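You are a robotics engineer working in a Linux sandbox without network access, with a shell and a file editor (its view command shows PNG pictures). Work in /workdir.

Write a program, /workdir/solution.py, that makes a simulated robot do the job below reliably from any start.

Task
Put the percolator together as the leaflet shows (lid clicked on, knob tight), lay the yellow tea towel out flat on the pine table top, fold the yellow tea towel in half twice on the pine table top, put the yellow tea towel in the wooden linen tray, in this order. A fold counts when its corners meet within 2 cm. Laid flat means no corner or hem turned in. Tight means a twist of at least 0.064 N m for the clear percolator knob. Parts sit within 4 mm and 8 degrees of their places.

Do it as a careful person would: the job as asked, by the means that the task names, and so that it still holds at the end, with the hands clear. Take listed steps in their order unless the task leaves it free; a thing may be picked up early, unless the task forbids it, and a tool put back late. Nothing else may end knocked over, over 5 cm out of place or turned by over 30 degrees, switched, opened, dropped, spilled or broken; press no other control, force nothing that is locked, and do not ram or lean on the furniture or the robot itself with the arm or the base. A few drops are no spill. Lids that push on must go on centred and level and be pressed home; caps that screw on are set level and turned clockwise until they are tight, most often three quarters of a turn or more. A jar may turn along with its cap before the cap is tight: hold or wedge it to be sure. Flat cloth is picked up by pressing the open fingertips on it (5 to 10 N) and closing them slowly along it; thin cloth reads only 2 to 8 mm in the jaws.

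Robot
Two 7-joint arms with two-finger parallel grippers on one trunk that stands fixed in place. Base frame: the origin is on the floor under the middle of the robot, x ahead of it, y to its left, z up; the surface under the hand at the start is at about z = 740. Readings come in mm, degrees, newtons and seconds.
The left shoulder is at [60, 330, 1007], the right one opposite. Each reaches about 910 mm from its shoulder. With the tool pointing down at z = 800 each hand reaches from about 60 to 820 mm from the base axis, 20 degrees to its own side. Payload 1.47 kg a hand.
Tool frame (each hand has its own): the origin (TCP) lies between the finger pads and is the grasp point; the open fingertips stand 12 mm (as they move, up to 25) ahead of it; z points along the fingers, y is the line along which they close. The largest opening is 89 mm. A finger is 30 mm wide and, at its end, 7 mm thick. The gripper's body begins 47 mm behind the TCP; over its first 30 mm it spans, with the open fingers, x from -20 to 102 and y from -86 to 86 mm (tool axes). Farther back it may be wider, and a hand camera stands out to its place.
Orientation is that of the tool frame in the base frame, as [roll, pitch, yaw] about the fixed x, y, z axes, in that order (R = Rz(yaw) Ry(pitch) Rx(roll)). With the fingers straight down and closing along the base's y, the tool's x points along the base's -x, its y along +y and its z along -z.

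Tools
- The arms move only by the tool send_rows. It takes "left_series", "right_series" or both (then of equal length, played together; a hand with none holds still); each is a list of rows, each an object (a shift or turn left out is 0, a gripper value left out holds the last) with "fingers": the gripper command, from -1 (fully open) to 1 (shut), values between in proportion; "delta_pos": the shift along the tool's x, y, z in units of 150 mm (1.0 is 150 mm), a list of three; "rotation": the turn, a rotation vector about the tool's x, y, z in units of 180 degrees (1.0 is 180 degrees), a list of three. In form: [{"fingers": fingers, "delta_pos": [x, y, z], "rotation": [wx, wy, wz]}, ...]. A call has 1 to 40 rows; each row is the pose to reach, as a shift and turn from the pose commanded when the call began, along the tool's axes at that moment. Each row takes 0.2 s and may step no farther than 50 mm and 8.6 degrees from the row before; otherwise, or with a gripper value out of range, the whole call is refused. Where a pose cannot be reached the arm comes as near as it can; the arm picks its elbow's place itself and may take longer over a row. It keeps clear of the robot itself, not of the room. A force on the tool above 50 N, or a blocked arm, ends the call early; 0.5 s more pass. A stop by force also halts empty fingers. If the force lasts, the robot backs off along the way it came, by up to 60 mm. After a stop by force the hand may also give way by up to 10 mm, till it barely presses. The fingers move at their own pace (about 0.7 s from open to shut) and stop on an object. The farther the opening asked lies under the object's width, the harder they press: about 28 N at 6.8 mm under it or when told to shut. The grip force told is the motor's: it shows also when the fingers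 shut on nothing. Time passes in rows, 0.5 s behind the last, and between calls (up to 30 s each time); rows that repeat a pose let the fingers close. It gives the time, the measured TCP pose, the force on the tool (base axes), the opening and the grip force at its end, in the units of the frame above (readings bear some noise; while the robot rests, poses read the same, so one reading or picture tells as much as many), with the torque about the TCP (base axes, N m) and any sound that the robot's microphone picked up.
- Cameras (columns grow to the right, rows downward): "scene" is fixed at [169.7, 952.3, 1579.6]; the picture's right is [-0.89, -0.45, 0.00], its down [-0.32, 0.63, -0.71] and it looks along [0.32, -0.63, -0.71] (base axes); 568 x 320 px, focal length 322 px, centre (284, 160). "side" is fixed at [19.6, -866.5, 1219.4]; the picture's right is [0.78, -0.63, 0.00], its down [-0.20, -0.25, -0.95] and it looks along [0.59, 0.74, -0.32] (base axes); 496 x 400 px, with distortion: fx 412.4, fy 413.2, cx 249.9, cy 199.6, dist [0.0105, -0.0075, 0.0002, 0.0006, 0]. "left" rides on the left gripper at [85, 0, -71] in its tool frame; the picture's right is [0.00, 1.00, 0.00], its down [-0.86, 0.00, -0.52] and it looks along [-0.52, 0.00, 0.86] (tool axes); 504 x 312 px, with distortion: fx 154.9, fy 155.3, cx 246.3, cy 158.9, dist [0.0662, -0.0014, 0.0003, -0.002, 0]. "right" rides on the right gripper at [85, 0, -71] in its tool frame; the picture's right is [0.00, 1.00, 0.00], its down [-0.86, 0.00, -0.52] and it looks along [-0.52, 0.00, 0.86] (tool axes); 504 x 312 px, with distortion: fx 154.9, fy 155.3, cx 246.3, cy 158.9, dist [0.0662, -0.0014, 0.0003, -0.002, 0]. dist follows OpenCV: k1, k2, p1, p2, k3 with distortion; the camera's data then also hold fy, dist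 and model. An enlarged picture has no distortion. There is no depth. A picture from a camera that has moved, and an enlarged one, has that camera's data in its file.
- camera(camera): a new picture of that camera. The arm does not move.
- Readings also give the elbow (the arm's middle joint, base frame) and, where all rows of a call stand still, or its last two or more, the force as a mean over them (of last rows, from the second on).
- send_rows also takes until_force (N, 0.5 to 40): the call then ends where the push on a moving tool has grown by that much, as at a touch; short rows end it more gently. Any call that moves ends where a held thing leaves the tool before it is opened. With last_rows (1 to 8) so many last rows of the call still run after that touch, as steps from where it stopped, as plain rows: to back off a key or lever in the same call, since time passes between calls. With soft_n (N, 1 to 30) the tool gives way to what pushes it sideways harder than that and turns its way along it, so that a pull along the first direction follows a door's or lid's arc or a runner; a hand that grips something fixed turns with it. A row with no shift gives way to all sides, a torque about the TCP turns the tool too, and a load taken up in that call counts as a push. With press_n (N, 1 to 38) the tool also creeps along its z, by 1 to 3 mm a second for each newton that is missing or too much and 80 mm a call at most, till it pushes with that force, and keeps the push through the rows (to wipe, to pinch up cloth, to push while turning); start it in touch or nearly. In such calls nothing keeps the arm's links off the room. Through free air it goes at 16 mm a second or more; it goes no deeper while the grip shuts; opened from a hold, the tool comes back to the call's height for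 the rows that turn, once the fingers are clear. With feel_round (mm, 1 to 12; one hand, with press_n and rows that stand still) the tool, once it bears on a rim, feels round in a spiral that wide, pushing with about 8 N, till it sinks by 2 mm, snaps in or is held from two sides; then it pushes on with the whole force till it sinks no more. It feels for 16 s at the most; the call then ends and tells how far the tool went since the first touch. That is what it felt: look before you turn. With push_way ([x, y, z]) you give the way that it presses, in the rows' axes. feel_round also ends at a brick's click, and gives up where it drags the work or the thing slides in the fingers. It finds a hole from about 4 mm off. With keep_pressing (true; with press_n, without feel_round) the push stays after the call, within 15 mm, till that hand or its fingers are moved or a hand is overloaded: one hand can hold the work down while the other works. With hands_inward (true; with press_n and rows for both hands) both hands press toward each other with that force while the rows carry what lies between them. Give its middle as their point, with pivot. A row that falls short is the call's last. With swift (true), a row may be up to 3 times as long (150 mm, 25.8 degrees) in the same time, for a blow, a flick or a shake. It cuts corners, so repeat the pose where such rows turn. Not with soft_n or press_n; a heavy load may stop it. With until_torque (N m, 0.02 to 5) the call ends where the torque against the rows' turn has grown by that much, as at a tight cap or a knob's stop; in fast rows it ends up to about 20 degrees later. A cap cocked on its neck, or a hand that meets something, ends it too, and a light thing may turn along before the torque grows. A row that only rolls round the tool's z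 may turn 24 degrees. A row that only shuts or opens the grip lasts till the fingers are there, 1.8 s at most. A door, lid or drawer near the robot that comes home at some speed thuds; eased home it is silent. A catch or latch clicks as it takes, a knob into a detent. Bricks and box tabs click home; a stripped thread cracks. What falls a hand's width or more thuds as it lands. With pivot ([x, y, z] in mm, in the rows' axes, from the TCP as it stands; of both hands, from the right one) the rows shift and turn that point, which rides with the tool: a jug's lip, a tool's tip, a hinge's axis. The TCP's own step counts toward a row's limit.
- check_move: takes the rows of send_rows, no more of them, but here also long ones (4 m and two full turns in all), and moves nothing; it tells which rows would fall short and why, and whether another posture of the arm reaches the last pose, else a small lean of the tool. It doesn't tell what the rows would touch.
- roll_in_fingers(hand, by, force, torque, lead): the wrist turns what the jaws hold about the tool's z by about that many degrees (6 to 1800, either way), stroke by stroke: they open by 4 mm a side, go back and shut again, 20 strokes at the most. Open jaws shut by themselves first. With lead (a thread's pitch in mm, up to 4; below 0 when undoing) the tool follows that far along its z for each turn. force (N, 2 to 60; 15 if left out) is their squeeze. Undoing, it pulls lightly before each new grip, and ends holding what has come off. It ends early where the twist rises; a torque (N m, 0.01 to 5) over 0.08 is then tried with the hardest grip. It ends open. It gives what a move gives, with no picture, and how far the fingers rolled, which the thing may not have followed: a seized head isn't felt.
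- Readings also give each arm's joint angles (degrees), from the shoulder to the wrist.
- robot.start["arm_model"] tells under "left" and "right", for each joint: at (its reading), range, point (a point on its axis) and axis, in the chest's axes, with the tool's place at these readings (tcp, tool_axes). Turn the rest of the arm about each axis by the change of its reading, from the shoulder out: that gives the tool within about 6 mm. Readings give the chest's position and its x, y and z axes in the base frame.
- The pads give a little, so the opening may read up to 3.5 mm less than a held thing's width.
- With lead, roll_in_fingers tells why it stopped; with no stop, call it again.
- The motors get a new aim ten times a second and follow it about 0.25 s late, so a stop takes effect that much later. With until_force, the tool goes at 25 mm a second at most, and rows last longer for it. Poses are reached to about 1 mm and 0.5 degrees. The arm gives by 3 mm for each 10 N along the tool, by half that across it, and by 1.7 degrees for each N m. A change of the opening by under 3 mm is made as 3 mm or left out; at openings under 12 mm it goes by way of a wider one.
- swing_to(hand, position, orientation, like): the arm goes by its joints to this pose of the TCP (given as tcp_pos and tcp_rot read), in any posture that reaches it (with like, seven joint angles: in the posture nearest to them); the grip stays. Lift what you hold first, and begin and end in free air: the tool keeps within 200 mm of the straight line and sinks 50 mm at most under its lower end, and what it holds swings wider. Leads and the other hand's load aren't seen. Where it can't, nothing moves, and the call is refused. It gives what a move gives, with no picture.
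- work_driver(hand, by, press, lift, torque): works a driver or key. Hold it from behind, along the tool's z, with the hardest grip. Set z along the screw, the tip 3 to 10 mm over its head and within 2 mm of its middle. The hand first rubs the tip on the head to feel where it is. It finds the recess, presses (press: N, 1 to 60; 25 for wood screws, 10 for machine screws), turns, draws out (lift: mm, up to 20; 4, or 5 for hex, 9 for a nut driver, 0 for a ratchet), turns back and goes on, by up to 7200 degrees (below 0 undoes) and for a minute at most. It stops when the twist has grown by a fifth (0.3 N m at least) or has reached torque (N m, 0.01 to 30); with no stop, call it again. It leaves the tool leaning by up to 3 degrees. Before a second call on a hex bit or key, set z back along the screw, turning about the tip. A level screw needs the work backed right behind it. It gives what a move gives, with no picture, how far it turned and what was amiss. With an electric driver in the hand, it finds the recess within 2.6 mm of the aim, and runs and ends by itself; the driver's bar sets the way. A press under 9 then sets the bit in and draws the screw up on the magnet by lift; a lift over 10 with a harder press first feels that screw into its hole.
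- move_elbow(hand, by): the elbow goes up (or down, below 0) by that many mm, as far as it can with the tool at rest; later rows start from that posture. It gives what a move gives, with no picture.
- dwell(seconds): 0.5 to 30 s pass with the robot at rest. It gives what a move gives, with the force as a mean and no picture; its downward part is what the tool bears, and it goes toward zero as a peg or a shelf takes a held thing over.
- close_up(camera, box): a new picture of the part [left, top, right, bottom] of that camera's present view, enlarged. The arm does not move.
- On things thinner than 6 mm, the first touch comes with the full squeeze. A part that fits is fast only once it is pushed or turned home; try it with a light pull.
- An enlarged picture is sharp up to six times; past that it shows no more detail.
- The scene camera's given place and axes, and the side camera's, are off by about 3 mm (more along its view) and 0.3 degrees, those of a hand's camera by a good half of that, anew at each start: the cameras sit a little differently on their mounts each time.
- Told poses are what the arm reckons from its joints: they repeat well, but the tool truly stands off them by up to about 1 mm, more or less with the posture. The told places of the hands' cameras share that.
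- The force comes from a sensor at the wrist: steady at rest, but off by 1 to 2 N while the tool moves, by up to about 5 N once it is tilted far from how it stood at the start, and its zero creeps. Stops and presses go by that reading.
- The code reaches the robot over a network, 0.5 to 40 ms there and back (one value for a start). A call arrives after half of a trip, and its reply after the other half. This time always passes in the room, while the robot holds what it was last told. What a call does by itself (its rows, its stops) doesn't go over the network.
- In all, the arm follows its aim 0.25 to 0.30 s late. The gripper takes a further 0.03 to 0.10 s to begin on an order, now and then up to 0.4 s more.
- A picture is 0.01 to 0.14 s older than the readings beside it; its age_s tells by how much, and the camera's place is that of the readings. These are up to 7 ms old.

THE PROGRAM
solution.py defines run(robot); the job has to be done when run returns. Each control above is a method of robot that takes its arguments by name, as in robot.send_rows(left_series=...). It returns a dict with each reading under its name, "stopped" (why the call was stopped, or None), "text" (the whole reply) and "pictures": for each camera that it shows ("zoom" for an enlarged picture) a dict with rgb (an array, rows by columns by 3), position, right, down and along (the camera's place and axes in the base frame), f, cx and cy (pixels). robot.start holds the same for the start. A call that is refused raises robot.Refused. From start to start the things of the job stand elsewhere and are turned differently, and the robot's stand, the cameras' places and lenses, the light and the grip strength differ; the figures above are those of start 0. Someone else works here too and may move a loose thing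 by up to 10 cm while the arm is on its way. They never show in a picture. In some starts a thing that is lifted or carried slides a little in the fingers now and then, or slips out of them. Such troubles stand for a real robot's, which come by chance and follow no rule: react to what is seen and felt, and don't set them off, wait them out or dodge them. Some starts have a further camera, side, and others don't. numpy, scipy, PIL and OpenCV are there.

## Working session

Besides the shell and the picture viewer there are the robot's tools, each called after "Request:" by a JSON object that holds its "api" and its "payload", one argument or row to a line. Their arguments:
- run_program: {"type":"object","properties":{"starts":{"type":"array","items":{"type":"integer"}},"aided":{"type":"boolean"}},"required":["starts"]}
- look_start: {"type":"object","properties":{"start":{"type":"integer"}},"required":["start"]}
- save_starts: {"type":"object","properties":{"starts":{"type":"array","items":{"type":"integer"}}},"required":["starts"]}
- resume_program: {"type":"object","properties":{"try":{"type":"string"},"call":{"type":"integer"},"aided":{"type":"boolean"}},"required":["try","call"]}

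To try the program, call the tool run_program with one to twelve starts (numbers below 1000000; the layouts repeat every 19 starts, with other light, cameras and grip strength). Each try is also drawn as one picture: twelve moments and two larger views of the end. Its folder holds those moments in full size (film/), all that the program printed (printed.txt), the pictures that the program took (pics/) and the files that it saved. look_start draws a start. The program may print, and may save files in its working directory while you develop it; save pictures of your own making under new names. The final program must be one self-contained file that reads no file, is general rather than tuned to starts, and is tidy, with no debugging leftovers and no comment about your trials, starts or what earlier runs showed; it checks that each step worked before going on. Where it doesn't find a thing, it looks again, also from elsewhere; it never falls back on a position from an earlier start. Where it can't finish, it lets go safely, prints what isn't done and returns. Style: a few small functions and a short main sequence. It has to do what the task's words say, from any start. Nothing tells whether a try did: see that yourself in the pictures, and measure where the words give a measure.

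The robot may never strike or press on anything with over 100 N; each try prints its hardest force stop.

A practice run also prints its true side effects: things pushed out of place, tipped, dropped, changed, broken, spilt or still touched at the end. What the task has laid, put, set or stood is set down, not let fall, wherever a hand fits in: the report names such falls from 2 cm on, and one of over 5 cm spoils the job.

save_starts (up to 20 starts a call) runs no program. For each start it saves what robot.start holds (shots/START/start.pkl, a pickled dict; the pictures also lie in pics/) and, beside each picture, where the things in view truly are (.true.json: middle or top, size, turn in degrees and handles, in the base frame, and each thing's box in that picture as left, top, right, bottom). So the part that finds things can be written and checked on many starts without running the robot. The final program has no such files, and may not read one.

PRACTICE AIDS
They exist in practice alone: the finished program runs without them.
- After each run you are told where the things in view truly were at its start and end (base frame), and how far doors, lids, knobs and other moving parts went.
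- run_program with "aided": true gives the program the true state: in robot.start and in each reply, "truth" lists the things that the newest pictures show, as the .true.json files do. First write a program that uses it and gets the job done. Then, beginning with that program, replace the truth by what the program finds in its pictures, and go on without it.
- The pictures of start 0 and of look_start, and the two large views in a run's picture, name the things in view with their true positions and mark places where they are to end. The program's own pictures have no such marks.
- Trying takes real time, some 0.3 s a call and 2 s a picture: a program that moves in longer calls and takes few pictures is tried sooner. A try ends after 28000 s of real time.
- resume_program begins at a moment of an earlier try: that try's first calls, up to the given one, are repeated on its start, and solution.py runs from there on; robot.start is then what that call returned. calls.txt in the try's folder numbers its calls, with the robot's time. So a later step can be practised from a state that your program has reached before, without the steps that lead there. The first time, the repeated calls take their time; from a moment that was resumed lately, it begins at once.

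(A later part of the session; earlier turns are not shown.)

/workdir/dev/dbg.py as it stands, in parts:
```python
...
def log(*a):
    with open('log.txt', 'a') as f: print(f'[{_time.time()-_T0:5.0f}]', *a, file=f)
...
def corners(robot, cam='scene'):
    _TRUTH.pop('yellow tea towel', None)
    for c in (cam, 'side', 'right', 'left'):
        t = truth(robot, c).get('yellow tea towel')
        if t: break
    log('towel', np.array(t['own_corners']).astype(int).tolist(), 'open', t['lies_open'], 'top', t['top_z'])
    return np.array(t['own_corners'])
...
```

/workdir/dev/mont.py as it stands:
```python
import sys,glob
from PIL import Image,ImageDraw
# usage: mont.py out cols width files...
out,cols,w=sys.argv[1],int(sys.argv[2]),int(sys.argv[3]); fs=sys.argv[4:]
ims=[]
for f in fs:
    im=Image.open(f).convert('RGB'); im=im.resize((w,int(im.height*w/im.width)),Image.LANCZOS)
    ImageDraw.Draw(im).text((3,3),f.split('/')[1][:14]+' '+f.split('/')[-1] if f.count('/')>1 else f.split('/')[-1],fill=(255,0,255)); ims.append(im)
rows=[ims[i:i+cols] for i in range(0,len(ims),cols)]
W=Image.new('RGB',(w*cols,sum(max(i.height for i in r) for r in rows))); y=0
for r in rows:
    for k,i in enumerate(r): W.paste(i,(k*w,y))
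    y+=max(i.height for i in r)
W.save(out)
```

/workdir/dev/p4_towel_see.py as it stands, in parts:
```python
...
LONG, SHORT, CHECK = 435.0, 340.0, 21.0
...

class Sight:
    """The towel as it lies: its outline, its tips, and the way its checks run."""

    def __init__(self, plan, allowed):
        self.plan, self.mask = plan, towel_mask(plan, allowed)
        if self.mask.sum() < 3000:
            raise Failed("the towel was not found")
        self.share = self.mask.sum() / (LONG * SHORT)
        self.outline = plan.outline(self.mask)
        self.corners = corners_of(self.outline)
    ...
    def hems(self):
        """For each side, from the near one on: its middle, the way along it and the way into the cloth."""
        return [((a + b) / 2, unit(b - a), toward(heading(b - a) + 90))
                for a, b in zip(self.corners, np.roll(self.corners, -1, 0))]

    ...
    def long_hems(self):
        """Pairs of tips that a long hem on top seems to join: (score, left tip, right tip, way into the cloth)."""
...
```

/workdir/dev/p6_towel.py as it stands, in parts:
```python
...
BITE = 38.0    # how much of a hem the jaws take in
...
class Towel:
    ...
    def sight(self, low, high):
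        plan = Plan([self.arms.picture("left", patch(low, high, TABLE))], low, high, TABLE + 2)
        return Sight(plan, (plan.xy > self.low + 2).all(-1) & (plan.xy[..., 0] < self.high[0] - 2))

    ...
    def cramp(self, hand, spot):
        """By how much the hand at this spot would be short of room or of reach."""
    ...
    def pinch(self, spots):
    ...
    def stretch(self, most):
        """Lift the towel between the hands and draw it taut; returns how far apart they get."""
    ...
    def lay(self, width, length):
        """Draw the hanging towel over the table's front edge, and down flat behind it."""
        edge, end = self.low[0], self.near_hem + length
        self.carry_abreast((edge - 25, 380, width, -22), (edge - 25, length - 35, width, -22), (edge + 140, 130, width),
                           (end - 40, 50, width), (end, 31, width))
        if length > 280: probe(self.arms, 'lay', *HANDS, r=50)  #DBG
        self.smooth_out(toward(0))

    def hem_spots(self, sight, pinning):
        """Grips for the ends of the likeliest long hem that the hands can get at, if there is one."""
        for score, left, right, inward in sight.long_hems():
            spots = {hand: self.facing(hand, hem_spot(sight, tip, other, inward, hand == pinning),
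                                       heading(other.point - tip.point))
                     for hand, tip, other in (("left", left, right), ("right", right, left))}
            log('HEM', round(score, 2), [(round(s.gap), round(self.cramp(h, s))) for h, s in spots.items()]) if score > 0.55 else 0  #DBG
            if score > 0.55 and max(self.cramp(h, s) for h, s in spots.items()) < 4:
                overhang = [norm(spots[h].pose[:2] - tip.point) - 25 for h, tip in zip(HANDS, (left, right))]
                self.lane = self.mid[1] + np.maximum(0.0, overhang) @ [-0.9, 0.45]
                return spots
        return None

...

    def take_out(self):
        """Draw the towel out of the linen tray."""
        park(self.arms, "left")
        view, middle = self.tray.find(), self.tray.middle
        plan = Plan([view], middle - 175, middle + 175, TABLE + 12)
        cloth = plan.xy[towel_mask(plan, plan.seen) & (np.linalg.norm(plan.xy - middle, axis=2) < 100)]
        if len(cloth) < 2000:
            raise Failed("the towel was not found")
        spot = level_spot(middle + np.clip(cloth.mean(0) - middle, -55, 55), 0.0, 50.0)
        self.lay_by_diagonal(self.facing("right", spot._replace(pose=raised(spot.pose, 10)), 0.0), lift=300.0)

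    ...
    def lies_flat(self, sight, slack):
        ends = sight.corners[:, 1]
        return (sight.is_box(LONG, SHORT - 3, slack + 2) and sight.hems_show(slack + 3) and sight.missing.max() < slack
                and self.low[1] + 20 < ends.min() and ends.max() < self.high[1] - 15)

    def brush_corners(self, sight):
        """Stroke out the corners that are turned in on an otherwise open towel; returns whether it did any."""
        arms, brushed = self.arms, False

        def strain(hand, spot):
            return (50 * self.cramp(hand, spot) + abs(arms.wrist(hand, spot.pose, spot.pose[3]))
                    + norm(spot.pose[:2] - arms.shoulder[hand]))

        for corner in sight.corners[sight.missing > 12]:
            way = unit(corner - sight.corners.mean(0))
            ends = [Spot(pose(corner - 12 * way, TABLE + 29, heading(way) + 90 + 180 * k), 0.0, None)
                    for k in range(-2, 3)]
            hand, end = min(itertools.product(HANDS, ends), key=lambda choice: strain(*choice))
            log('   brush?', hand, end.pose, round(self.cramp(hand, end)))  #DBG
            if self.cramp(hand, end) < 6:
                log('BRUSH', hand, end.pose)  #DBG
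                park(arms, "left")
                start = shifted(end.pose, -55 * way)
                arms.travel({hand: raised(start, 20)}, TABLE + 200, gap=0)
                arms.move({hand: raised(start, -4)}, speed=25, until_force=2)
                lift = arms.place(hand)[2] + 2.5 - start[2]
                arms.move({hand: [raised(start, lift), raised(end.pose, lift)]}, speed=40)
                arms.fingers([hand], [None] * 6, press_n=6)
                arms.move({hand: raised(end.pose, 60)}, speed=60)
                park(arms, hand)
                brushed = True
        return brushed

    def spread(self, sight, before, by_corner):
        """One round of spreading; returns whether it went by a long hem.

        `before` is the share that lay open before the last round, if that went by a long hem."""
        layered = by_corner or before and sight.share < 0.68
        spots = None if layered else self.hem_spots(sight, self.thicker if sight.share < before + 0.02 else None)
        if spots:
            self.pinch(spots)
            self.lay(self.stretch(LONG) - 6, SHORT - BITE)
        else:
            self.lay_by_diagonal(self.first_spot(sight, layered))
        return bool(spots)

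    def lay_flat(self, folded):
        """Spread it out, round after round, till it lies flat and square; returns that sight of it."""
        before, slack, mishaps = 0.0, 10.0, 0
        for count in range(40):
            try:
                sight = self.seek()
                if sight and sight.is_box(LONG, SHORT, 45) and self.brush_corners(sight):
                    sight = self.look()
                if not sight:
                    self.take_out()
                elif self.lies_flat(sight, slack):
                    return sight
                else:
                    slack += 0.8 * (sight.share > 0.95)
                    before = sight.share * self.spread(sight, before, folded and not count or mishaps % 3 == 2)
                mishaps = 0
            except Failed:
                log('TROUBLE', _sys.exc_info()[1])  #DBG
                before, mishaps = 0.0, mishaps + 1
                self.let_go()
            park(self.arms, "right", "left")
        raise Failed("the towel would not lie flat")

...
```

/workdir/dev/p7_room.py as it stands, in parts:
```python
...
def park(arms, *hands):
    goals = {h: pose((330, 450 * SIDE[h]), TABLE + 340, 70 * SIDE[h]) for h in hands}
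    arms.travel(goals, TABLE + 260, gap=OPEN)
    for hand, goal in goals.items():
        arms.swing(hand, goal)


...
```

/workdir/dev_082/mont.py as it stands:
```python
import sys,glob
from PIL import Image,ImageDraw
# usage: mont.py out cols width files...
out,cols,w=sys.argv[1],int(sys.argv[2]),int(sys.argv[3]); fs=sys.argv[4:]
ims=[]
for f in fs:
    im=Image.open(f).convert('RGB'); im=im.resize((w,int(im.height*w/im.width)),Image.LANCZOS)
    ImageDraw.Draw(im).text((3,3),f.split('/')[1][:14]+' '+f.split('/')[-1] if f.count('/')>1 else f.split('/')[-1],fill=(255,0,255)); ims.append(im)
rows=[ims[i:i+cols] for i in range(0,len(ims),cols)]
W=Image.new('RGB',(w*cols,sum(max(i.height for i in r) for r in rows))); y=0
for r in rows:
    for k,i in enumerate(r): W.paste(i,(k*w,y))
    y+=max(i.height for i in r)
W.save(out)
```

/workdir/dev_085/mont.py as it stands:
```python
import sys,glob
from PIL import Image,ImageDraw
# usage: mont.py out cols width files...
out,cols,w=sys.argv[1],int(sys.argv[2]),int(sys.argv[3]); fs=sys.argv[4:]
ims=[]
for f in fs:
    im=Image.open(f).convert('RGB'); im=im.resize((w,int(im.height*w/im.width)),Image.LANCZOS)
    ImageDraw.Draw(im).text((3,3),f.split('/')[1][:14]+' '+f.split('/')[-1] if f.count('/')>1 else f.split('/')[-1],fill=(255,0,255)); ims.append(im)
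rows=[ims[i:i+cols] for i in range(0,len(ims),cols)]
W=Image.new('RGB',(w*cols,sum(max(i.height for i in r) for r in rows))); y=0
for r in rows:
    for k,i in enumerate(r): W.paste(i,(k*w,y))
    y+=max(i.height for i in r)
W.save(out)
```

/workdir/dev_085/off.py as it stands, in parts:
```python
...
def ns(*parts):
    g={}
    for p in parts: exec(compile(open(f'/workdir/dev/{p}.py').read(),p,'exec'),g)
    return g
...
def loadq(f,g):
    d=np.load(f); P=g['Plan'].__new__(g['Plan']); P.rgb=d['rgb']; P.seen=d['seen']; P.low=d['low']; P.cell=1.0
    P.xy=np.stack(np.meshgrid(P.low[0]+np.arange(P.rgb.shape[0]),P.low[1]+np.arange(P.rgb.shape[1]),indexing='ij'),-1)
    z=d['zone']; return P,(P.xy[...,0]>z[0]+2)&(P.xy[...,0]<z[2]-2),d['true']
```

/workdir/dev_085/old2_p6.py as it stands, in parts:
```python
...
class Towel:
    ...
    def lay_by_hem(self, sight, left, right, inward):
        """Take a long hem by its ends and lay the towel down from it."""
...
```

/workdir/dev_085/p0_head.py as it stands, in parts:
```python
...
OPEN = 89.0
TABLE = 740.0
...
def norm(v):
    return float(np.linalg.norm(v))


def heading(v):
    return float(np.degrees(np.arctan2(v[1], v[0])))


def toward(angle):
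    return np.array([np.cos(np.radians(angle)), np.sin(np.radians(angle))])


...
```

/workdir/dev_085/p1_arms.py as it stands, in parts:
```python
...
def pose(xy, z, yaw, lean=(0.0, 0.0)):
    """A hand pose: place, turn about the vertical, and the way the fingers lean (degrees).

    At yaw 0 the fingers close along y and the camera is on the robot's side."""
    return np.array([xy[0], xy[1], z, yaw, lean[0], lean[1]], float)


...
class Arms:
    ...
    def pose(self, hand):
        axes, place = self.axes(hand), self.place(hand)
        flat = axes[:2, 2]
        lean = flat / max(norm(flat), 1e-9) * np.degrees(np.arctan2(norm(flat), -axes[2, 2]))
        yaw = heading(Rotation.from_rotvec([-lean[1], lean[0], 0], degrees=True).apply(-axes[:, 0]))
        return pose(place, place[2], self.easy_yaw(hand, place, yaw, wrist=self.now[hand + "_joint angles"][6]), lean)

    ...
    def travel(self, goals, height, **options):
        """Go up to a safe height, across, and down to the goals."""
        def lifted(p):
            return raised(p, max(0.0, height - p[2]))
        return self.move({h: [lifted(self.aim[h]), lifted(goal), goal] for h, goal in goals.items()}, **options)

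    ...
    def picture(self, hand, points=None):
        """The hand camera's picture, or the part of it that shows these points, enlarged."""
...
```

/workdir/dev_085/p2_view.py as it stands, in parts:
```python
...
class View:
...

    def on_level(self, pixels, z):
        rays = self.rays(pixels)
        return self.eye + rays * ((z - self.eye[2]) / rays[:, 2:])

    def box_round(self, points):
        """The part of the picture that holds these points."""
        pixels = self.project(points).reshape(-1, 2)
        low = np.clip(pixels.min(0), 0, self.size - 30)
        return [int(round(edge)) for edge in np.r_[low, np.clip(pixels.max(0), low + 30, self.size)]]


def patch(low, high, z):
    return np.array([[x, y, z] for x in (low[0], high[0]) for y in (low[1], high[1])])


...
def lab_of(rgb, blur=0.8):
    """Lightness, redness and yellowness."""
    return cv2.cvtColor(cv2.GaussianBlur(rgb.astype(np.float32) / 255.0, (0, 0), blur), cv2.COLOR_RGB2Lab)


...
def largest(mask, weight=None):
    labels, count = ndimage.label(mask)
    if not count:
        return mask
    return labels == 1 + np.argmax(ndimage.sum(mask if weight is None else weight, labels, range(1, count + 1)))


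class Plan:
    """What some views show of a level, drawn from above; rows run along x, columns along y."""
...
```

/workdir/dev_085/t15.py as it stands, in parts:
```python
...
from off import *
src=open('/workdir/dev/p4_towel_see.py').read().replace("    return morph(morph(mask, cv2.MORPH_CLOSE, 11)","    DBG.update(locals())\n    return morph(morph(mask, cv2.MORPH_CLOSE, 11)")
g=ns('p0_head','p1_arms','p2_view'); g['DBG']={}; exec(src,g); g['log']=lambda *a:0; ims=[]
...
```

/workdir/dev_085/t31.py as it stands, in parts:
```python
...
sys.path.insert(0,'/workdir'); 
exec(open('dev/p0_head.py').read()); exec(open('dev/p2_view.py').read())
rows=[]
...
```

View /workdir/m0.png

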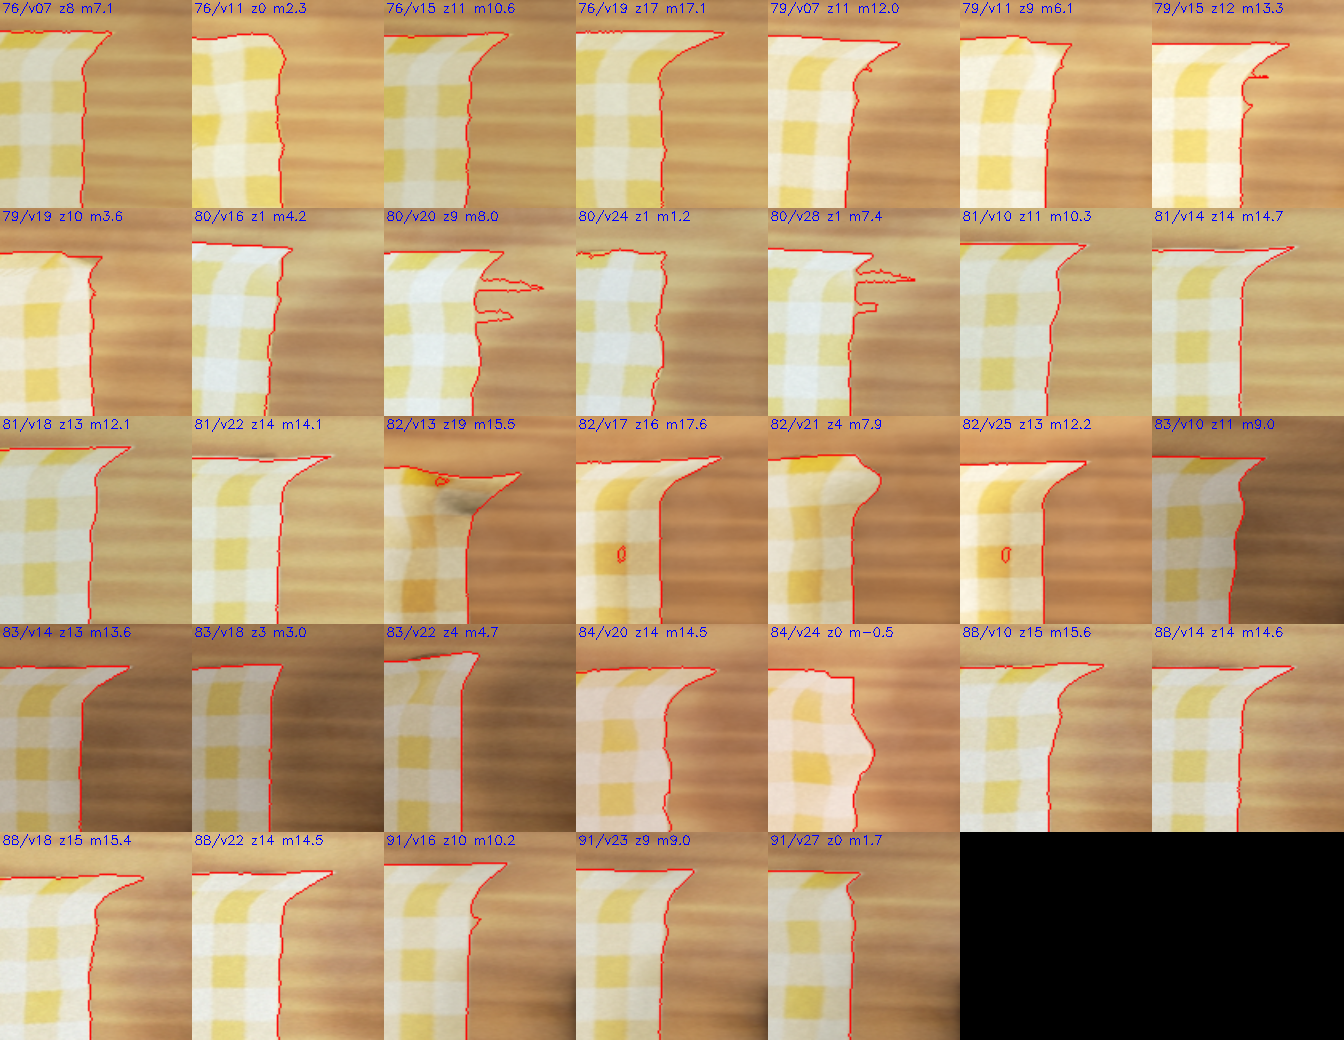

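```bash
cd /workdir; grep -c LOWVIEW runs/092_start*/log.txt | tr '\n' ' '; cat > dev/t42.py <<'E'
import glob,re,numpy as np,ast
rows=[]
for f in sorted(glob.glob('/workdir/runs/0[789]*/log.txt')):
    if int(f.split('/')[3][:3])<78: continue
    L=open(f).read().split('\n'); last=None; cur=None
    for l in L:
        m=re.search(r'true (\[\[.*\]\])',l)
        if m: last=np.array(ast.literal_eval(m.group(1)),float)
        if 'FOLD1' in l and last is not None:
            c=last; mid=c.mean(0); idx={('F' if p[0]>mid[0] else 'N')+('L' if p[1]>mid[1] else 'R'):i for i,p in enumerate(c)}
            if len(idx)<4: cur=None; continue
            cur=dict(f=f.split('/')[3],idx=idx,z={k:c[i,2]-741 for k,i in idx.items()}); rows.append(cur)
        m=re.search(r'P (\w+) +<(\d+)> (.*?)\|',l+'|')
        if m and cur is not None and m.group(1) in('half','patted','end','in'):
            try: p=np.array([[float(v) for v in s.split(',')] for s in m.group(3).split()[:4]])
            except: continue
            cur.setdefault(m.group(1),p)
for r in sorted(rows,key=lambda r:r['z']['FL']):
    i=r['idx']; s=f"{r['f']:12s} zFL {r['z']['FL']:3.0f} zFR {r['z']['FR']:3.0f} zN {r['z']['NL']:3.0f} {r['z']['NR']:3.0f}"
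    if 'half' in r: s+=f" | half L {(r['half'][i['FL']]-r['half'][i['NL']]).astype(int)}"
    for k in('patted','end'):
        if k in r:
            p=r[k]; d=np.linalg.norm(p[:,None]-p,axis=2); a,b=np.unravel_index(d.argmax(),d.shape); inv={v:k for k,v in i.items()}
            s+=f" | {k} {d.max():.0f} {inv[a]}-{inv[b]}"
    print(s)
E
python3 dev/t42.py
```

```text
runs/092_start76/log.txt:0 runs/092_start78/log.txt:0 runs/092_start79/log.txt:0 runs/092_start80/log.txt:0 runs/092_start81/log.txt:0 runs/092_start82/log.txt:0 runs/092_start83/log.txt:0 runs/092_start84/log.txt:0 runs/092_start85/log.txt:0 runs/092_start88/log.txt:0 runs/092_start90/log.txt:0 runs/092_start91/log.txt:0 078_start1   zFL   0 zFR   9 zN   0   7 | half L [ 2 -2 -1]
078_start12  zFL   0 zFR  12 zN   0   0 | half L [ 2 -4 -1]
081_start15  zFL   0 zFR  12 zN   2  15 | half L [ 1  0 -4]
082_start4   zFL   0 zFR   6 zN   1   3 | half L [ 3 -3 -2]
083_start20  zFL   0 zFR   2 zN  10   9 | half L [  3   3 -13] | patted 23 FL-FR | end 17 FL-FR
084_start30  zFL   0 zFR   9 zN   0   6 | half L [ 0  0 -2] | patted 11 FR-FL
084_start32  zFL   0 zFR   9 zN   4   0 | half L [ 0 -2 -5] | patted 10 NL-FR | end 10 NL-FR
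084_start34  zFL   0 zFR  12 zN   0  15 | half L [ 0 -1 -2] | patted 13 FR-NL | end 11 FR-NL
084_start43  zFL   0 zFR  14 zN   2   1 | half L [-1 11 -5] | patted 16 FL-FR | end 21 FL-FR
085_start38  zFL   0 zFR   0 zN   0   5 | half L [-35   7   1] | patted 44 FR-NR
085_start38  zFL   0 zFR   8 zN   0   5 | half L [-12 -11   4]
085_start41  zFL   0 zFR  10 zN   5   0 | half L [ 2  9 -3] | patted 18 FL-NR | end 17 FL-NR
085_start42  zFL   0 zFR   3 zN   0   2 | half L [ 4  0 -3] | patted 51 NL-FR
085_start42  zFL   0 zFR   7 zN   0   0 | half L [ 1 -4 -1] | patted 14 FR-FL | end 20 FR-FL
085_start47  zFL   0 zFR   3 zN   0   3 | half L [ 3  4 -2] | patted 16 FR-NR
085_start47  zFL   0 zFR   0 zN   4   0 | half L [ 2 -2 -3] | patted 13 FR-FL | end 10 FR-FL
085_start51  zFL   0 zFR   0 zN  13   2 | half L [ -6  12 -16] | patted 10 NR-FR
090_start58  zFL   0 zFR   0 zN   0   0 | half L [ 2 -1 -2] | patted 12 NL-FR | end 9 NL-FR
090_start67  zFL   0 zFR  11 zN   0   0 | half L [ 1 -3 -2] | patted 11 FR-FL | end 13 FR-FL
082_start16  zFL   1 zFR   6 zN   0   5 | half L [ 2 -3 -3]
090_start57  zFL   1 zFR  17 zN   0   0 | half L [-1 10 -2] | patted 23 FL-FR | end 32 FL-FR
078_start3   zFL   2 zFR  20 zN   0   0 | half L [ 1  2 -1]
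083_start20  zFL   2 zFR  10 zN   0   2 | half L [ 1 -7 -1] | patted 11 NL-NR | end 13 FR-NL
085_start38  zFL   2 zFR   8 zN   0   8 | half L [-35   3  -1] | patted 45 FR-NR
085_start41  zFL   3 zFR  13 zN   0   0 | half L [ 1  5 -1] | patted 16 FL-FR
085_start41  zFL   4 zFR  10 zN  10   0 | half L [ -9  18 -13] | patted 14 FL-FR | end 22 NR-NL
086_start39  zFL   4 zFR   0 zN  19   0 | half L [-11  15 -23] | patted 7 NR-FR
090_start70  zFL   5 zFR  13 zN   6   0 | half L [ 1  5 -6] | patted 14 FL-FR | end 16 FL-FR
081_start6   zFL   6 zFR   0 zN   0   0 | half L [-7  5 -2]
081_start8   zFL   6 zFR   5 zN   0   0 | half L [ 1  3 -2]
083_start23  zFL   6 zFR   0 zN   0   0 | half L [-13   8   0] | patted 7 FR-NR | end 9 FR-NR
085_start38  zFL   6 zFR   0 zN   0   1 | half L [ 2  4 -1] | patted 19 NR-NL
085_start48  zFL   6 zFR  12 zN   2   5 | half L [ -1   9 -12] | patted 28 NR-FR
085_start39  zFL   7 zFR   9 zN  18   0 | half L [-20  28 -22] | patted 13 FL-FR | end 25 FL-FR
085_start46  zFL   7 zFR  13 zN   0   2 | half L [-1  5 -2] | patted 18 FL-FR | end 24 FL-FR
085_start47  zFL   7 zFR   7 zN   0   5 | half L [ 3 -3 -7] | patted 25 FR-NL
085_start48  zFL   7 zFR   0 zN   0   0 | half L [ 4 -6 -4] | patted 24 FR-NR
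085_start55  zFL   7 zFR  11 zN   0   2 | half L [-1  4 -2] | patted 15 NR-FR | end 16 NR-FR
084_start37  zFL   8 zFR  11 zN   0  13 | half L [-11 -14   0] | patted 42 NL-NR
084_start37  zFL   8 zFR   0 zN  15   0 | half L [ -8  14 -18] | patted 18 NR-FR | end 16 NR-NL
085_start42  zFL   8 zFR  12 zN   0   0 | half L [ 0  4 -5] | patted 34 NR-NL | end 39 NR-NL
085_start42  zFL   8 zFR  12 zN  12   0 | half L [ -6   9 -16] | patted 21 NR-FR | end 25 FL-FR
090_start74  zFL   8 zFR  15 zN   0   7 | half L [ 2 -1 -5] | patted 14 FR-FL | end 18 FR-FL
081_start2   zFL   9 zFR  23 zN   0   0 | half L [-1  4 -2]
084_start31  zFL   9 zFR  22 zN   0   0 | half L [ 2  8 -1] | patted 15 NR-FR | end 10 FL-FR
085_start48  zFL   9 zFR   0 zN   0   9 | half L [-3 -7 -2] | patted 12 FR-NR | end 13 FR-NL
090_start73  zFL   9 zFR   3 zN   5   7 | half L [ 0  6 -6] | patted 9 NR-FR | end 13 NR-FR
090_start75  zFL   9 zFR  10 zN   0   0 | half L [-1 -5 -6] | patted 12 FR-FL | end 15 FR-FL
078_start0   zFL  10 zFR  18 zN   0   0 | half L [-1  4 -2]
078_start2   zFL  10 zFR  13 zN   3   0 | half L [  2  -8 -14]
082_start0   zFL  10 zFR  18 zN   0   0 | half L [ 0  4 -2]
084_start28  zFL  10 zFR  15 zN   3   3 | half L [-2  5 -6] | patted 14 FL-FR | end 14 FL-FR
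085_start40  zFL  10 zFR   4 zN   0   5 | half L [ 1 -2 -1] | patted 11 FR-FL | end 23 NL-FL
085_start51  zFL  10 zFR   0 zN  11   4 | half L [ -1  10 -16] | patted 9 NL-FR | end 9 NR-FL
090_start72  zFL  10 zFR   0 zN   2   0 | half L [ 3  6 -5] | patted 9 FL-FR | end 13 FL-FR
078_start14  zFL  11 zFR   0 zN   0   0 | half L [ 2 12 -1]
078_start15  zFL  11 zFR  13 zN   0   0 | half L [ 1  3 -2]
078_start4   zFL  11 zFR   8 zN   0   0 | half L [ 1  7 -2]
081_start7   zFL  11 zFR   0 zN   1   0 | half L [ 4  5 -3]
082_start11  zFL  11 zFR  11 zN   5   6 | half L [ 0  5 -7]
082_start3   zFL  11 zFR  15 zN   0   0 | half L [ 2  3 -3]
084_start29  zFL  11 zFR   9 zN   0   2 | half L [ 0 -2 -1] | patted 17 NL-FR | end 15 NL-FR
085_start38  zFL  11 zFR   2 zN   0  14 | half L [-11 -12   0] | patted 38 NL-NR
085_start41  zFL  11 zFR   2 zN   0   0 | half L [-1  4 -2] | patted 9 NL-FR
085_start44  zFL  11 zFR   0 zN   0   0 | half L [ 1  7 -2] | patted 16 NR-FR | end 10 NR-NL
085_start48  zFL  11 zFR   4 zN   4   2 | half L [ 2  7 -9] | patted 14 FR-NR
090_start57  zFL  11 zFR  14 zN   0   0 | half L [-3  9 -2] | patted 17 FL-FR
083_start26  zFL  12 zFR  14 zN   0   6 | half L [ 1 -1 -3] | patted 10 FR-FL | end 13 FR-FL
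085_start40  zFL  12 zFR   2 zN   0   0 | half L [ 2 -2 -2] | patted 10 FR-FL | end 10 FR-FL
090_start59  zFL  12 zFR  11 zN   0   0 | half L [-1  0 -2] | patted 12 NL-FR | end 13 NL-FR
090_start60  zFL  12 zFR  15 zN   2   6 | half L [ 2  6 -3] | patted 18 FL-FR | end 23 FL-FR
090_start62  zFL  12 zFR  13 zN   0   0 | half L [ 0  5 -2] | patted 13 NR-FR | end 19 NR-FL
081_start1   zFL  13 zFR   6 zN   9   0 | half L [ -1  -1 -14]
081_start3   zFL  13 zFR  11 zN   0   2 | half L [-1 -4 -1]
082_start8   zFL  13 zFR   0 zN   0   8 | half L [ 9  1 -3]
083_start19  zFL  13 zFR  11 zN   0   0 | half L [ 0 -1 -2] | patted 12 FR-NR | end 17 FL-NR
083_start22  zFL  13 zFR   2 zN   0   0 | half L [ 1 -2 -1] | patted 7 NL-NR | end 10 FL-NR
090_start68  zFL  13 zFR   6 zN   0   0 | half L [ 0  4 -2] | patted 11 NR-FR
090_start74  zFL  13 zFR  12 zN   3   0 | half L [ 1 -3 -5] | patted 15 FR-FL
081_start5   zFL  14 zFR  12 zN   0   2 | half L [-2 11 -2]
083_start25  zFL  14 zFR   0 zN   0   0 | half L [ 0  9 -2] | patted 11 FL-FR | end 12 FL-FR
084_start21  zFL  14 zFR  12 zN   0   0 | half L [ 2 -3 -5] | patted 12 FR-FL | end 15 FR-FL
090_start68  zFL  14 zFR   6 zN   0   4 | half L [20  0  0] | patted 32 FR-FL | end 20 FL-NR
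082_start5   zFL  15 zFR   8 zN   0   0 | half L [-2 10 -2]
090_start74  zFL  15 zFR  14 zN   0   1 | half L [ 4 -2 -2] | patted 20 FR-FL
081_start9   zFL  16 zFR  13 zN   0   0 | half L [ 1 -1 -1]
084_start27  zFL  16 zFR  12 zN   0   0 | half L [-22 -18   0] | patted 41 NL-NR
084_start30  zFL  16 zFR   8 zN   3   0 | half L [ 0 -1 -5] | patted 15 FR-NL | end 14 FR-NL
084_start33  zFL  16 zFR  13 zN   0   8 | half L [ 1 -4 -1] | patted 11 NL-NR | end 15 FR-NL
084_start36  zFL  16 zFR   0 zN   7   0 | half L [ 1 -4 -9] | patted 14 FR-FL | end 13 FR-FL
090_start62  zFL  16 zFR  16 zN   0   2 | half L [-1 -2 -1] | patted 12 FR-NL | end 21 FR-FL
082_start10  zFL  17 zFR  12 zN   0   2 | half L [ 8 -3  0]
084_start27  zFL  17 zFR   8 zN   0   0 | half L [ 2 -7 -1] | patted 14 FR-FL | end 13 NL-FL
082_start2   zFL  19 zFR   8 zN   0  10 | half L [ 1 -1 -2]
```

```bash
cd /workdir; mkdir -p dev_092; cp dev/p*.py dev_092/; python3 - <<'E'
p='dev/p4_towel_see.py'; s=open(p).read()
s=s.replace('''class Sight:
    """The towel as it lies''','''def rise_of(view, corner, way):
    """How high the corner at the end of a hem stands: seen from low down, it juts out beyond that hem."""
    plan = Plan([view], np.floor(corner - [100, 70]), np.floor(corner + [30, 50]), TABLE)
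    back, out, lab = (corner - plan.xy) @ way, (corner - plan.xy) @ toward(heading(way) + 90), lab_of(plan.rgb)
    cloth, wood = lab[(back > 15) & (out < -5)], lab[(back < -12) | (back > 30) & (np.abs(out - 36) < 8)]
    key = np.linalg.solve(np.cov(cloth.T) + np.cov(wood.T) + 0.01 * np.eye(3), cloth.mean(0) - wood.mean(0))
    mask = largest(lab @ key > (0.56 * cloth.mean(0) + 0.44 * wood.mean(0)) @ key)
    hem = min(out[mask & (np.abs(back - run) < 5)].max(initial=-5.0) for run in range(25, 90, 10))
    return (out[mask & (back < 9)].max(initial=hem) - hem) * (view.eye[2] - TABLE) / norm(view.eye[:2] - corner)


class Sight:
    """The towel as it lies''')
open(p,'w').write(s)
p='dev/p6_towel.py'; s=open(p).read()
s=s.replace('''    def hem_spots(self, sight, pinning):
        """Grips for the ends of the likeliest long hem that the hands can get at, if there is one."""
        for score, left, right, inward in sight.long_hems():
''','''    def hem_spots(self, sight, pinning=None, beyond=0.0):
        """Grips for the ends of the likeliest long hem that the hands can get at, if there is one."""
        for score, left, right, inward in sight.long_hems():
''')
s=s.replace('''            if score > 0.55 and max(self.cramp(h, s) for h, s in spots.items()) < 4:
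''','''            if score > 0.55 and left.point[0] > beyond and max(self.cramp(h, s) for h, s in spots.items()) < 4:
''')
s=s.replace('''    def take_out(self):''','''    def lay_by_hem(self, spots):
        self.pinch(spots)
        self.lay(self.stretch(LONG) - 6, SHORT - BITE)

    def take_out(self):''')
s=s.replace('''        if spots:
            self.pinch(spots)
            self.lay(self.stretch(LONG) - 6, SHORT - BITE)
        else:''','''        if spots:
            self.lay_by_hem(spots)
        else:''')
s=s.replace('''    def brush_corners(self, sight):''','''    def top_corner_rise(self, sight):
        """How high the far right corner stands, which the folds will leave on top."""
        arms, corner, (_, way, inward) = self.arms, sight.corners[2], sight.hems()[1]
        back = toward(heading(inward) + 15)
        park(arms, "left")
        arms.travel({"right": pose(corner + 150 * back, TABLE + 85, heading(back) - 180, -25 * back)},
                    TABLE + 200, gap=OPEN)
        rise = rise_of(arms.picture("right", patch(corner - [130, 90], corner + [60, 70], TABLE)), corner, way)
        log('RISE', round(rise, 1))  #DBG
        park(arms, "right")
        return rise

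    def brush_corners(self, sight):''')
s=s.replace('''        before, slack, mishaps = 0.0, 10.0, 0
''','''        before, slack, rise, mishaps = 0.0, 10.0, 7.0, 0
''')
s=s.replace('''                elif self.lies_flat(sight, slack):
                    return sight
''','''                elif self.lies_flat(sight, slack):
                    far_hem = self.hem_spots(sight, beyond=sight.corners[:, 0].mean())
                    if not far_hem or self.top_corner_rise(sight) < rise:
                        return sight
                    before, rise = 0.0, rise + 1.5
                    self.lay_by_hem(far_hem)
''')
open(p,'w').write(s)
E
cat > dev/t43.py <<'E'
import sys; sys.path.insert(0,'/workdir/dev')
from off import *
g=ns('p0_head','p2_view','p4_towel_see'); g['log']=lambda *a:0
o=[]
for f in sorted(glob.glob('/workdir/runs/092_start*/v*.pkl')):
    d=pickle.load(open(f,'rb')); c=d['corners'][2]; t=d['true']; k=np.argmin(np.linalg.norm(t[:,:2]-c,axis=1))
    V=g['View'].__new__(g['View']); V.__dict__=d['views'][1]
    o.append((t[k,2]-741, round(float(g['rise_of'](V,c,g['unit'](c-d['corners'][1]))),1)))
print([(int(a),b) for a,b in sorted(o)])
V.rgb=V.rgb*0; print(g['rise_of'](V,c,g['unit'](c-d['corners'][1])))
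# far hem availability on saved flat plans
g=ns('p0_head','p1_arms','p2_view','p4_towel_see','p6_towel'); g['log']=lambda *a:0
class A(g['Arms']):
    def __init__(s): s.shoulder={'left':np.array([60.,330]),'right':np.array([60.,-330])}
n=m=0
for f in sorted(glob.glob('/workdir/runs/09[02]*/q*.npz')):
    P,al,tr=loadq(f,g); z=np.load(f)['zone']
    if P.rgb.shape[0]<380 or P.rgb.shape[1]<470: continue
    try: S=g['Sight'](P,al)
    except Exception: continue
    T=g['Towel'](A(),None,z[:2],z[2:4])
    if S.share>0.95 and T.lies_flat(S,10):
        sp=T.hem_spots(S,beyond=S.corners[:,0].mean()); n+=1; m+=bool(sp)
        if not sp: print(f,'none',S.corners.round().tolist(),z,[(round(h[0],2),h[1].point.round(),h[2].point.round()) for h in S.long_hems()])
print(n,m)
E
time python3 dev/t43.py; grep -n "def park" -A14 dev/p*.py
```

```text
[(0, 0.0), (0, 1.3), (0, 2.0), (1, 0.4), (1, 4.2), (1, 4.7), (3, 3.4), (4, 4.7), (4, 7.8), (8, 6.8), (9, 5.7), (9, 7.6), (9, 9.0), (10, 3.2), (10, 10.6), (11, 9.0), (11, 10.4), (11, 11.0), (11, 11.6), (12, 13.3), (13, 11.7), (13, 12.2), (13, 13.6), (14, 13.7), (14, 14.5), (14, 14.6), (14, 14.7), (14, 14.9), (15, 15.6), (15, 15.6), (16, 17.2), (17, 16.7), (19, 15.1)]
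0.0
/workdir/runs/090_start58/q82_.npz none [[255.0, 218.0], [243.0, -224.0], [580.0, -226.0], [595.0, 206.0]] [ 216. -340.  604.  266.] [(1.15, array([255., 220.]), array([ 247., -217.])), (1.14, array([593., 210.]), array([ 582., -220.]))]
/workdir/runs/092_start80/q15_.npz none [[333.0, 156.0], [284.0, -281.0], [622.0, -306.0], [661.0, 120.0]] [ 264.         -414.          668.33499465  176.        ] [(1.16, array([336., 158.]), array([ 288., -283.]))]
/workdir/runs/092_start84/q27_.npz none [[250.0, 103.0], [289.0, -337.0], [626.0, -309.0], [585.0, 125.0]] [ 214. -412.  634.  178.] [(1.15, array([255., 105.]), array([ 293., -342.])), (1.14, array([591., 127.]), array([ 626., -310.]))]
46 43
dev/p7_room.py:74:def park(arms, *hands):
dev/p7_room.py-75-    goals = {h: pose((330, 450 * SIDE[h]), TABLE + 340, 70 * SIDE[h]) for h in hands}
dev/p7_room.py-76-    arms.travel(goals, TABLE + 260, gap=OPEN)
dev/p7_room.py-77-    for hand, goal in goals.items():
dev/p7_room.py-78-        arms.swing(hand, goal)
dev/p7_room.py-79-
dev/p7_room.py-80-
dev/p7_room.py-81-def survey(arms, see):
dev/p7_room.py-82-    """Look over the whole table, from one place after another till `see` finds what it seeks."""
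dev/p7_room.py-83-    def look(stand):
dev/p7_room.py-84-        arms.travel({"left": pose(stand, TABLE + 400, 0, (-10, 0))}, TABLE + 260, gap=OPEN)
dev/p7_room.py-85-        return see(arms.picture("left", patch((140, -650), (780, 480), TABLE)))
dev/p7_room.py-86-
dev/p7_room.py-87-    stands = itertools.cycle(((400, 0), (370, 90), (440, -40), (350, 20)))
dev/p7_room.py-88-    return persist(lambda: look(next(stands)))
real	0m52.998s
user	1m19.923s
sys	0m1.793s
```

```bash
cd /workdir; python3 - <<'E'
p='dev/p6_towel.py'; s=open(p).read()
s=s.replace('''                    far_hem = self.hem_spots(sight, beyond=sight.corners[:, 0].mean())
                    if not far_hem or self.top_corner_rise(sight) < rise:
                        return sight
                    before, rise = 0.0, rise + 1.5
                    self.lay_by_hem(far_hem)
''','''                    spots = self.hem_spots(sight, beyond=sight.corners[:, 0].mean()) or self.hem_spots(sight)
                    if not spots or self.top_corner_rise(sight) < rise:
                        return sight
                    before, rise = 0.0, rise + 1.5
                    self.lay_by_hem(spots)  # a standing corner mostly lies down when it is taken again
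''')
open(p,'w').write(s)
E
for s in 85 90 78; do echo == $s; grep -E "ZONE|HEM|TROUBLE|TRAIL|WIDTH|SHORT|STOP" runs/092_start$s/log.txt | cut -c1-130; done; python3 dev/mont.py m0.png 9 190 runs/092_start85/p??_.png runs/092_start90/p??_.png runs/092_start78/p??_.png
```

```text
== 85
[   93] ZONE [ 216. -440.  624.  150.] 104.0
[  211] TRAIL 185 0.7
[  232] TROUBLE the towel trails too short
[  336] TRAIL 373 -1.1
[  403] WIDTH 472 10.5 2.7 [-0.5 -0.9  0.1] [90, -45]
[  440] HEM 0.87 [(44, 0), (45, 0)]
[  490] WIDTH 316 5.9 2.7 [-0.1 -0.6 -0.3] [90, -86]
[  556] TROUBLE the grip of the towel is too slight
[  577] HEM 0.66 [(44, 0), (44, 0)]
[  645] WIDTH 277 2.3 2.7 [-0.1 -1.1  0.1] [90, -90]
[  773] TRAIL 329 0.6
[  852] WIDTH 413 14.8 2.7 [-0.1 -1.8  0. ] [135, -345]
[  916] HEM 0.63 [(45, 0), (44, 0)]
[  967] WIDTH 300 2.3 3.9 [ 0.  -1.1  0.1] [93, -90]
[ 1075] TRAIL 400 0.9
[ 1124] WIDTH 501 2.0 2.3 [-0.1 -1.9 -0.1] [45, -45]
[ 1156] HEM 1.0 [(44, 0), (45, 0)]
[ 1195] WIDTH 329 2.3 2.3 [ 0.  -1.6  0. ] [90, -88]
[ 1224] TROUBLE time cap reached
== 90
[   87] ZONE [ 216. -338.  609.  276.] 102.0
[  154] TRAIL 359 -0.5
[  211] WIDTH 436 3.6 3.2 [ 0.4 -1.3 -0.1] [90, -45]
[  247] HEM 0.85 [(44, 0), (45, 0)]
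[  293] WIDTH 292 2.9 2.3 [ 0.3 -0.3 -0.4] [90, -81]
[  341] HEM 0.67 [(44, 0), (45, 2)]
[  384] WIDTH 312 5.9 2.0 [ 0.  -0.5 -0.4] [90, -281]
[  480] TRAIL 417 0.5
[  529] WIDTH 500 3.2 10.1 [ 0.3 -0.8 -0.5] [135, -45]
[  561] HEM 1.02 [(45, 0), (44, 0)]
[  604] WIDTH 325 2.0 2.3 [ 0.4 -1.  -0.3] [89, -90]
[  649] HEM 1.0 [(45, 0), (45, 0)]
[  691] WIDTH 347 2.3 4.0 [ 0.1 -1.2 -0.5] [80, -90]
[  799] TRAIL 382 0.8
[  867] WIDTH 481 2.0 2.3 [ 0.2 -0.9 -0.4] [135, -180]
[  909] HEM 0.81 [(44, 0), (44, 0)]
[  977] WIDTH 269 2.3 2.3 [ 0.5 -0.2 -0.4] [90, -90]
[ 1019] HEM 1.07 [(45, 0), (44, 0)]
[ 1055] WIDTH 353 2.3 2.0 [ 0.7 -1.6 -0.4] [86, -90]
[ 1095] HEM 1.16 [(45, 0), (45, 0)]
[ 1126] TROUBLE time cap reached
== 78
[   99] ZONE [ 216. -486.  644.   86.] 105.7
[  200] TRAIL 276 0.7
[  259] WIDTH 412 3.1 3.1 [-0.2 -1.6 -0.1] [135, -90]
[  305] HEM 0.81 [(46, 0), (45, 0)]
[  358] WIDTH 419 1.8 3.1 [ 0.2 -1.5 -0.1] [89, -64]
[  426] TROUBLE the towel is not in the hand
[  439] HEM 1.08 [(45, 0), (44, 0)]
[  486] WIDTH 361 2.8 2.4 [-0.2 -1.5  0.2] [88, -90]
[  619] TRAIL 384 -0.5
[  700] WIDTH 482 2.8 2.8 [-0.2 -1.4  0.2] [90, -359]
[  743] HEM 1.0 [(44, 0), (45, 0)]
[  787] WIDTH 374 3.1 2.4 [-0.2 -2.5  0.3] [90, -83]
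[  939] TRAIL 334 0.9
[ 1030] WIDTH 481 7.3 1.8 [-0.2 -2.4  0.1] [45, -359]
[ 1071] HEM 0.74 [(45, 13), (45, 0)]
[ 1071] HEM 0.67 [(44, 0), (44, 0)]
[ 1113] WIDTH 255 2.1 9.4 [-0.2 -2.1  0.1] [90, -90]
[ 1142] SHORT [('r', array([ 615, -319, 1000]), array([ 330, -450, 1080,  -70,    0,    0])), ('l', array([615, -66, 989]), array(
[ 1150] HEM 1.15 [(45, 0), (45, 0)]
[ 1152] TROUBLE time cap reached
```

View /workdir/m0.png

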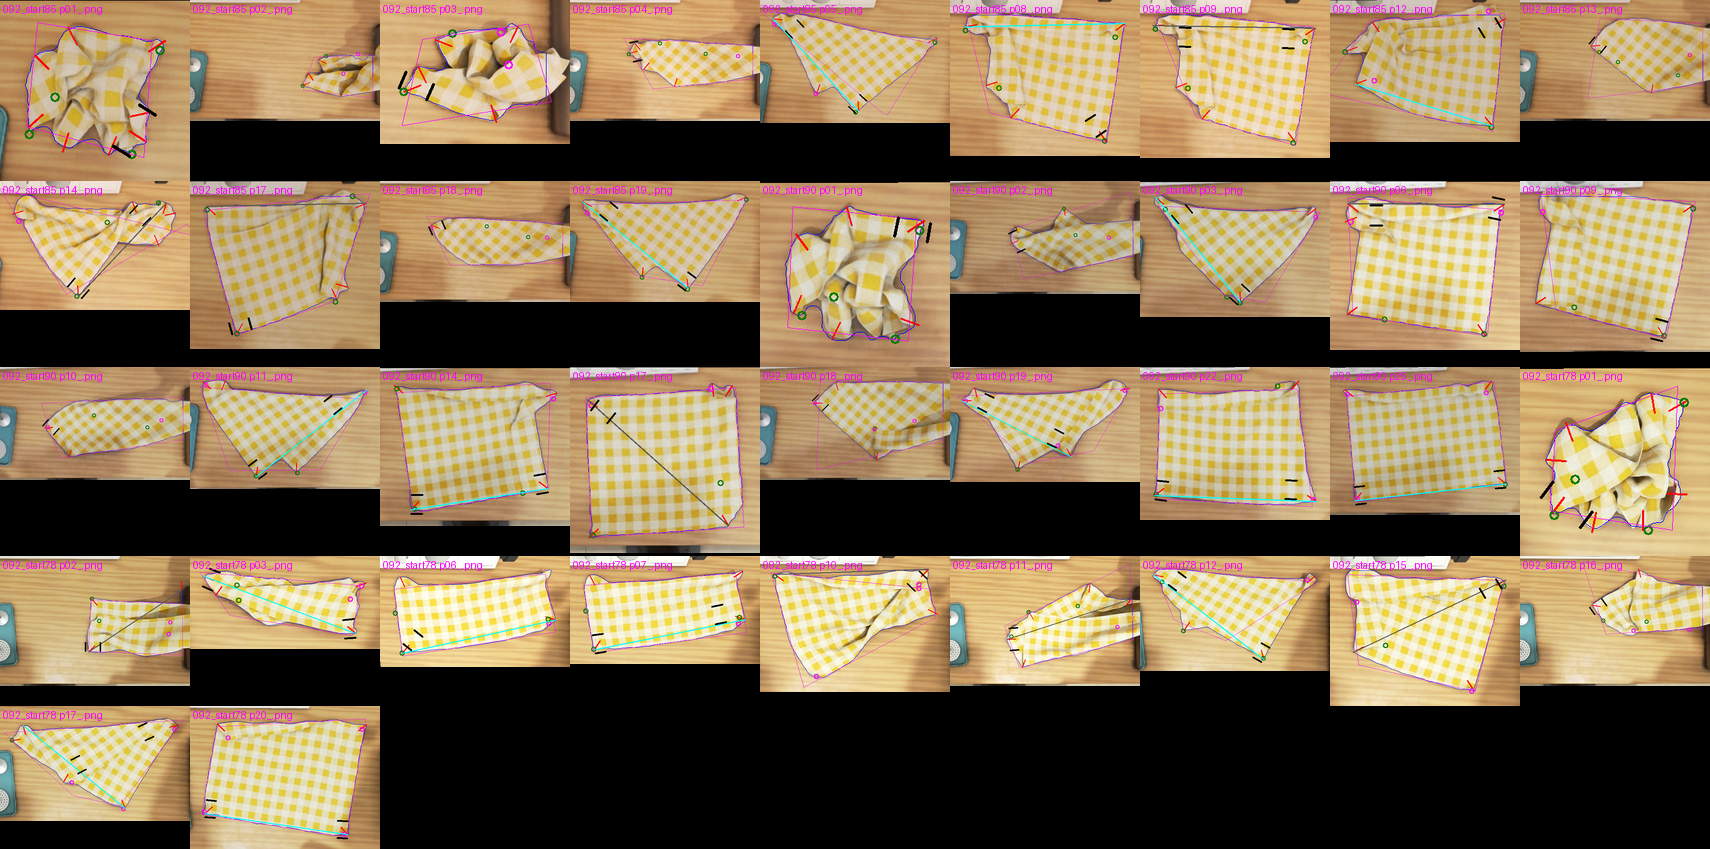

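```bash
cd /workdir; cat final.sh; ./final.sh; python3 -m py_compile solution.py && wc -l solution.py; awk 'length>120' solution.py | head; grep -n -E "log\(|probe\(|say\(|mark\(|draw\(|truth|DBG|open\(" solution.py; python3 - <<'E'
import ast,builtins,re
src=open('/workdir/solution.py').read(); t=ast.parse(src)
names=set(dir(builtins))
for n in ast.walk(t):
    if isinstance(n,(ast.FunctionDef,ast.ClassDef)): names.add(n.name)
    if isinstance(n,ast.arg): names.add(n.arg)
    if isinstance(n,ast.Name) and isinstance(n.ctx,ast.Store): names.add(n.id)
    if isinstance(n,ast.alias): names.add((n.asname or n.name).split('.')[0])
    if isinstance(n,ast.ExceptHandler) and n.name: names.add(n.name)
print('undefined',{n.id for n in ast.walk(t) if isinstance(n,ast.Name) and n.id not in names})
print('unused',[n.name for n in ast.walk(t) if isinstance(n,ast.FunctionDef) and len(re.findall(r'\b'+n.name+r'\b',src))<2])
print('triple blank',len(re.findall(r'\n\n\n\n',src)))
E
cp solution.py final_a.py
```

```text
#!/bin/bash
cd /workdir/dev; cat p0_head.py p1_arms.py p2_view.py p3_parts_see.py p4_towel_see.py p5_percolator.py p7_room.py p6_towel.py p8_main.py | grep -v '#DBG' | sed -E 's/except Failed as trouble:$/&/' > ../solution.py; cd ..; python3 -c "import solution"; wc -l solution.py; date
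1531 solution.py
1531 solution.py
320:    return np.log(rgb.min(-1).astype(np.float32) + 25.0)
850:    tone = np.log(plan.rgb.mean(-1, dtype=np.float32) + 25)
1508:def withdraw(arms):
1530:        withdraw(arms)
undefined set()
unused ['on_level']
triple blank 0
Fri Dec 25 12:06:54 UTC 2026
```

```bash
cd /workdir; grep -n "on_level\|\.rays(" dev/p*.py dev/tw.py dev/dbg.py 2>/dev/null; python3 - <<'E'
p='dev/p2_view.py'; s=open(p).read()
a=s.index('    def on_level'); b=s.index('    def box_round')
s=s[:a]+s[b:]
open(p,'w').write(s)
E
./final.sh; cp solution.py final_a.py; grep -n "rays(" solution.py
```

```text
dev/p2_view.py:31:    def on_level(self, pixels, z):
dev/p2_view.py:32:        rays = self.rays(pixels)
1527 solution.py
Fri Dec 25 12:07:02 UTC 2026
234:    def rays(self, pixels):
```

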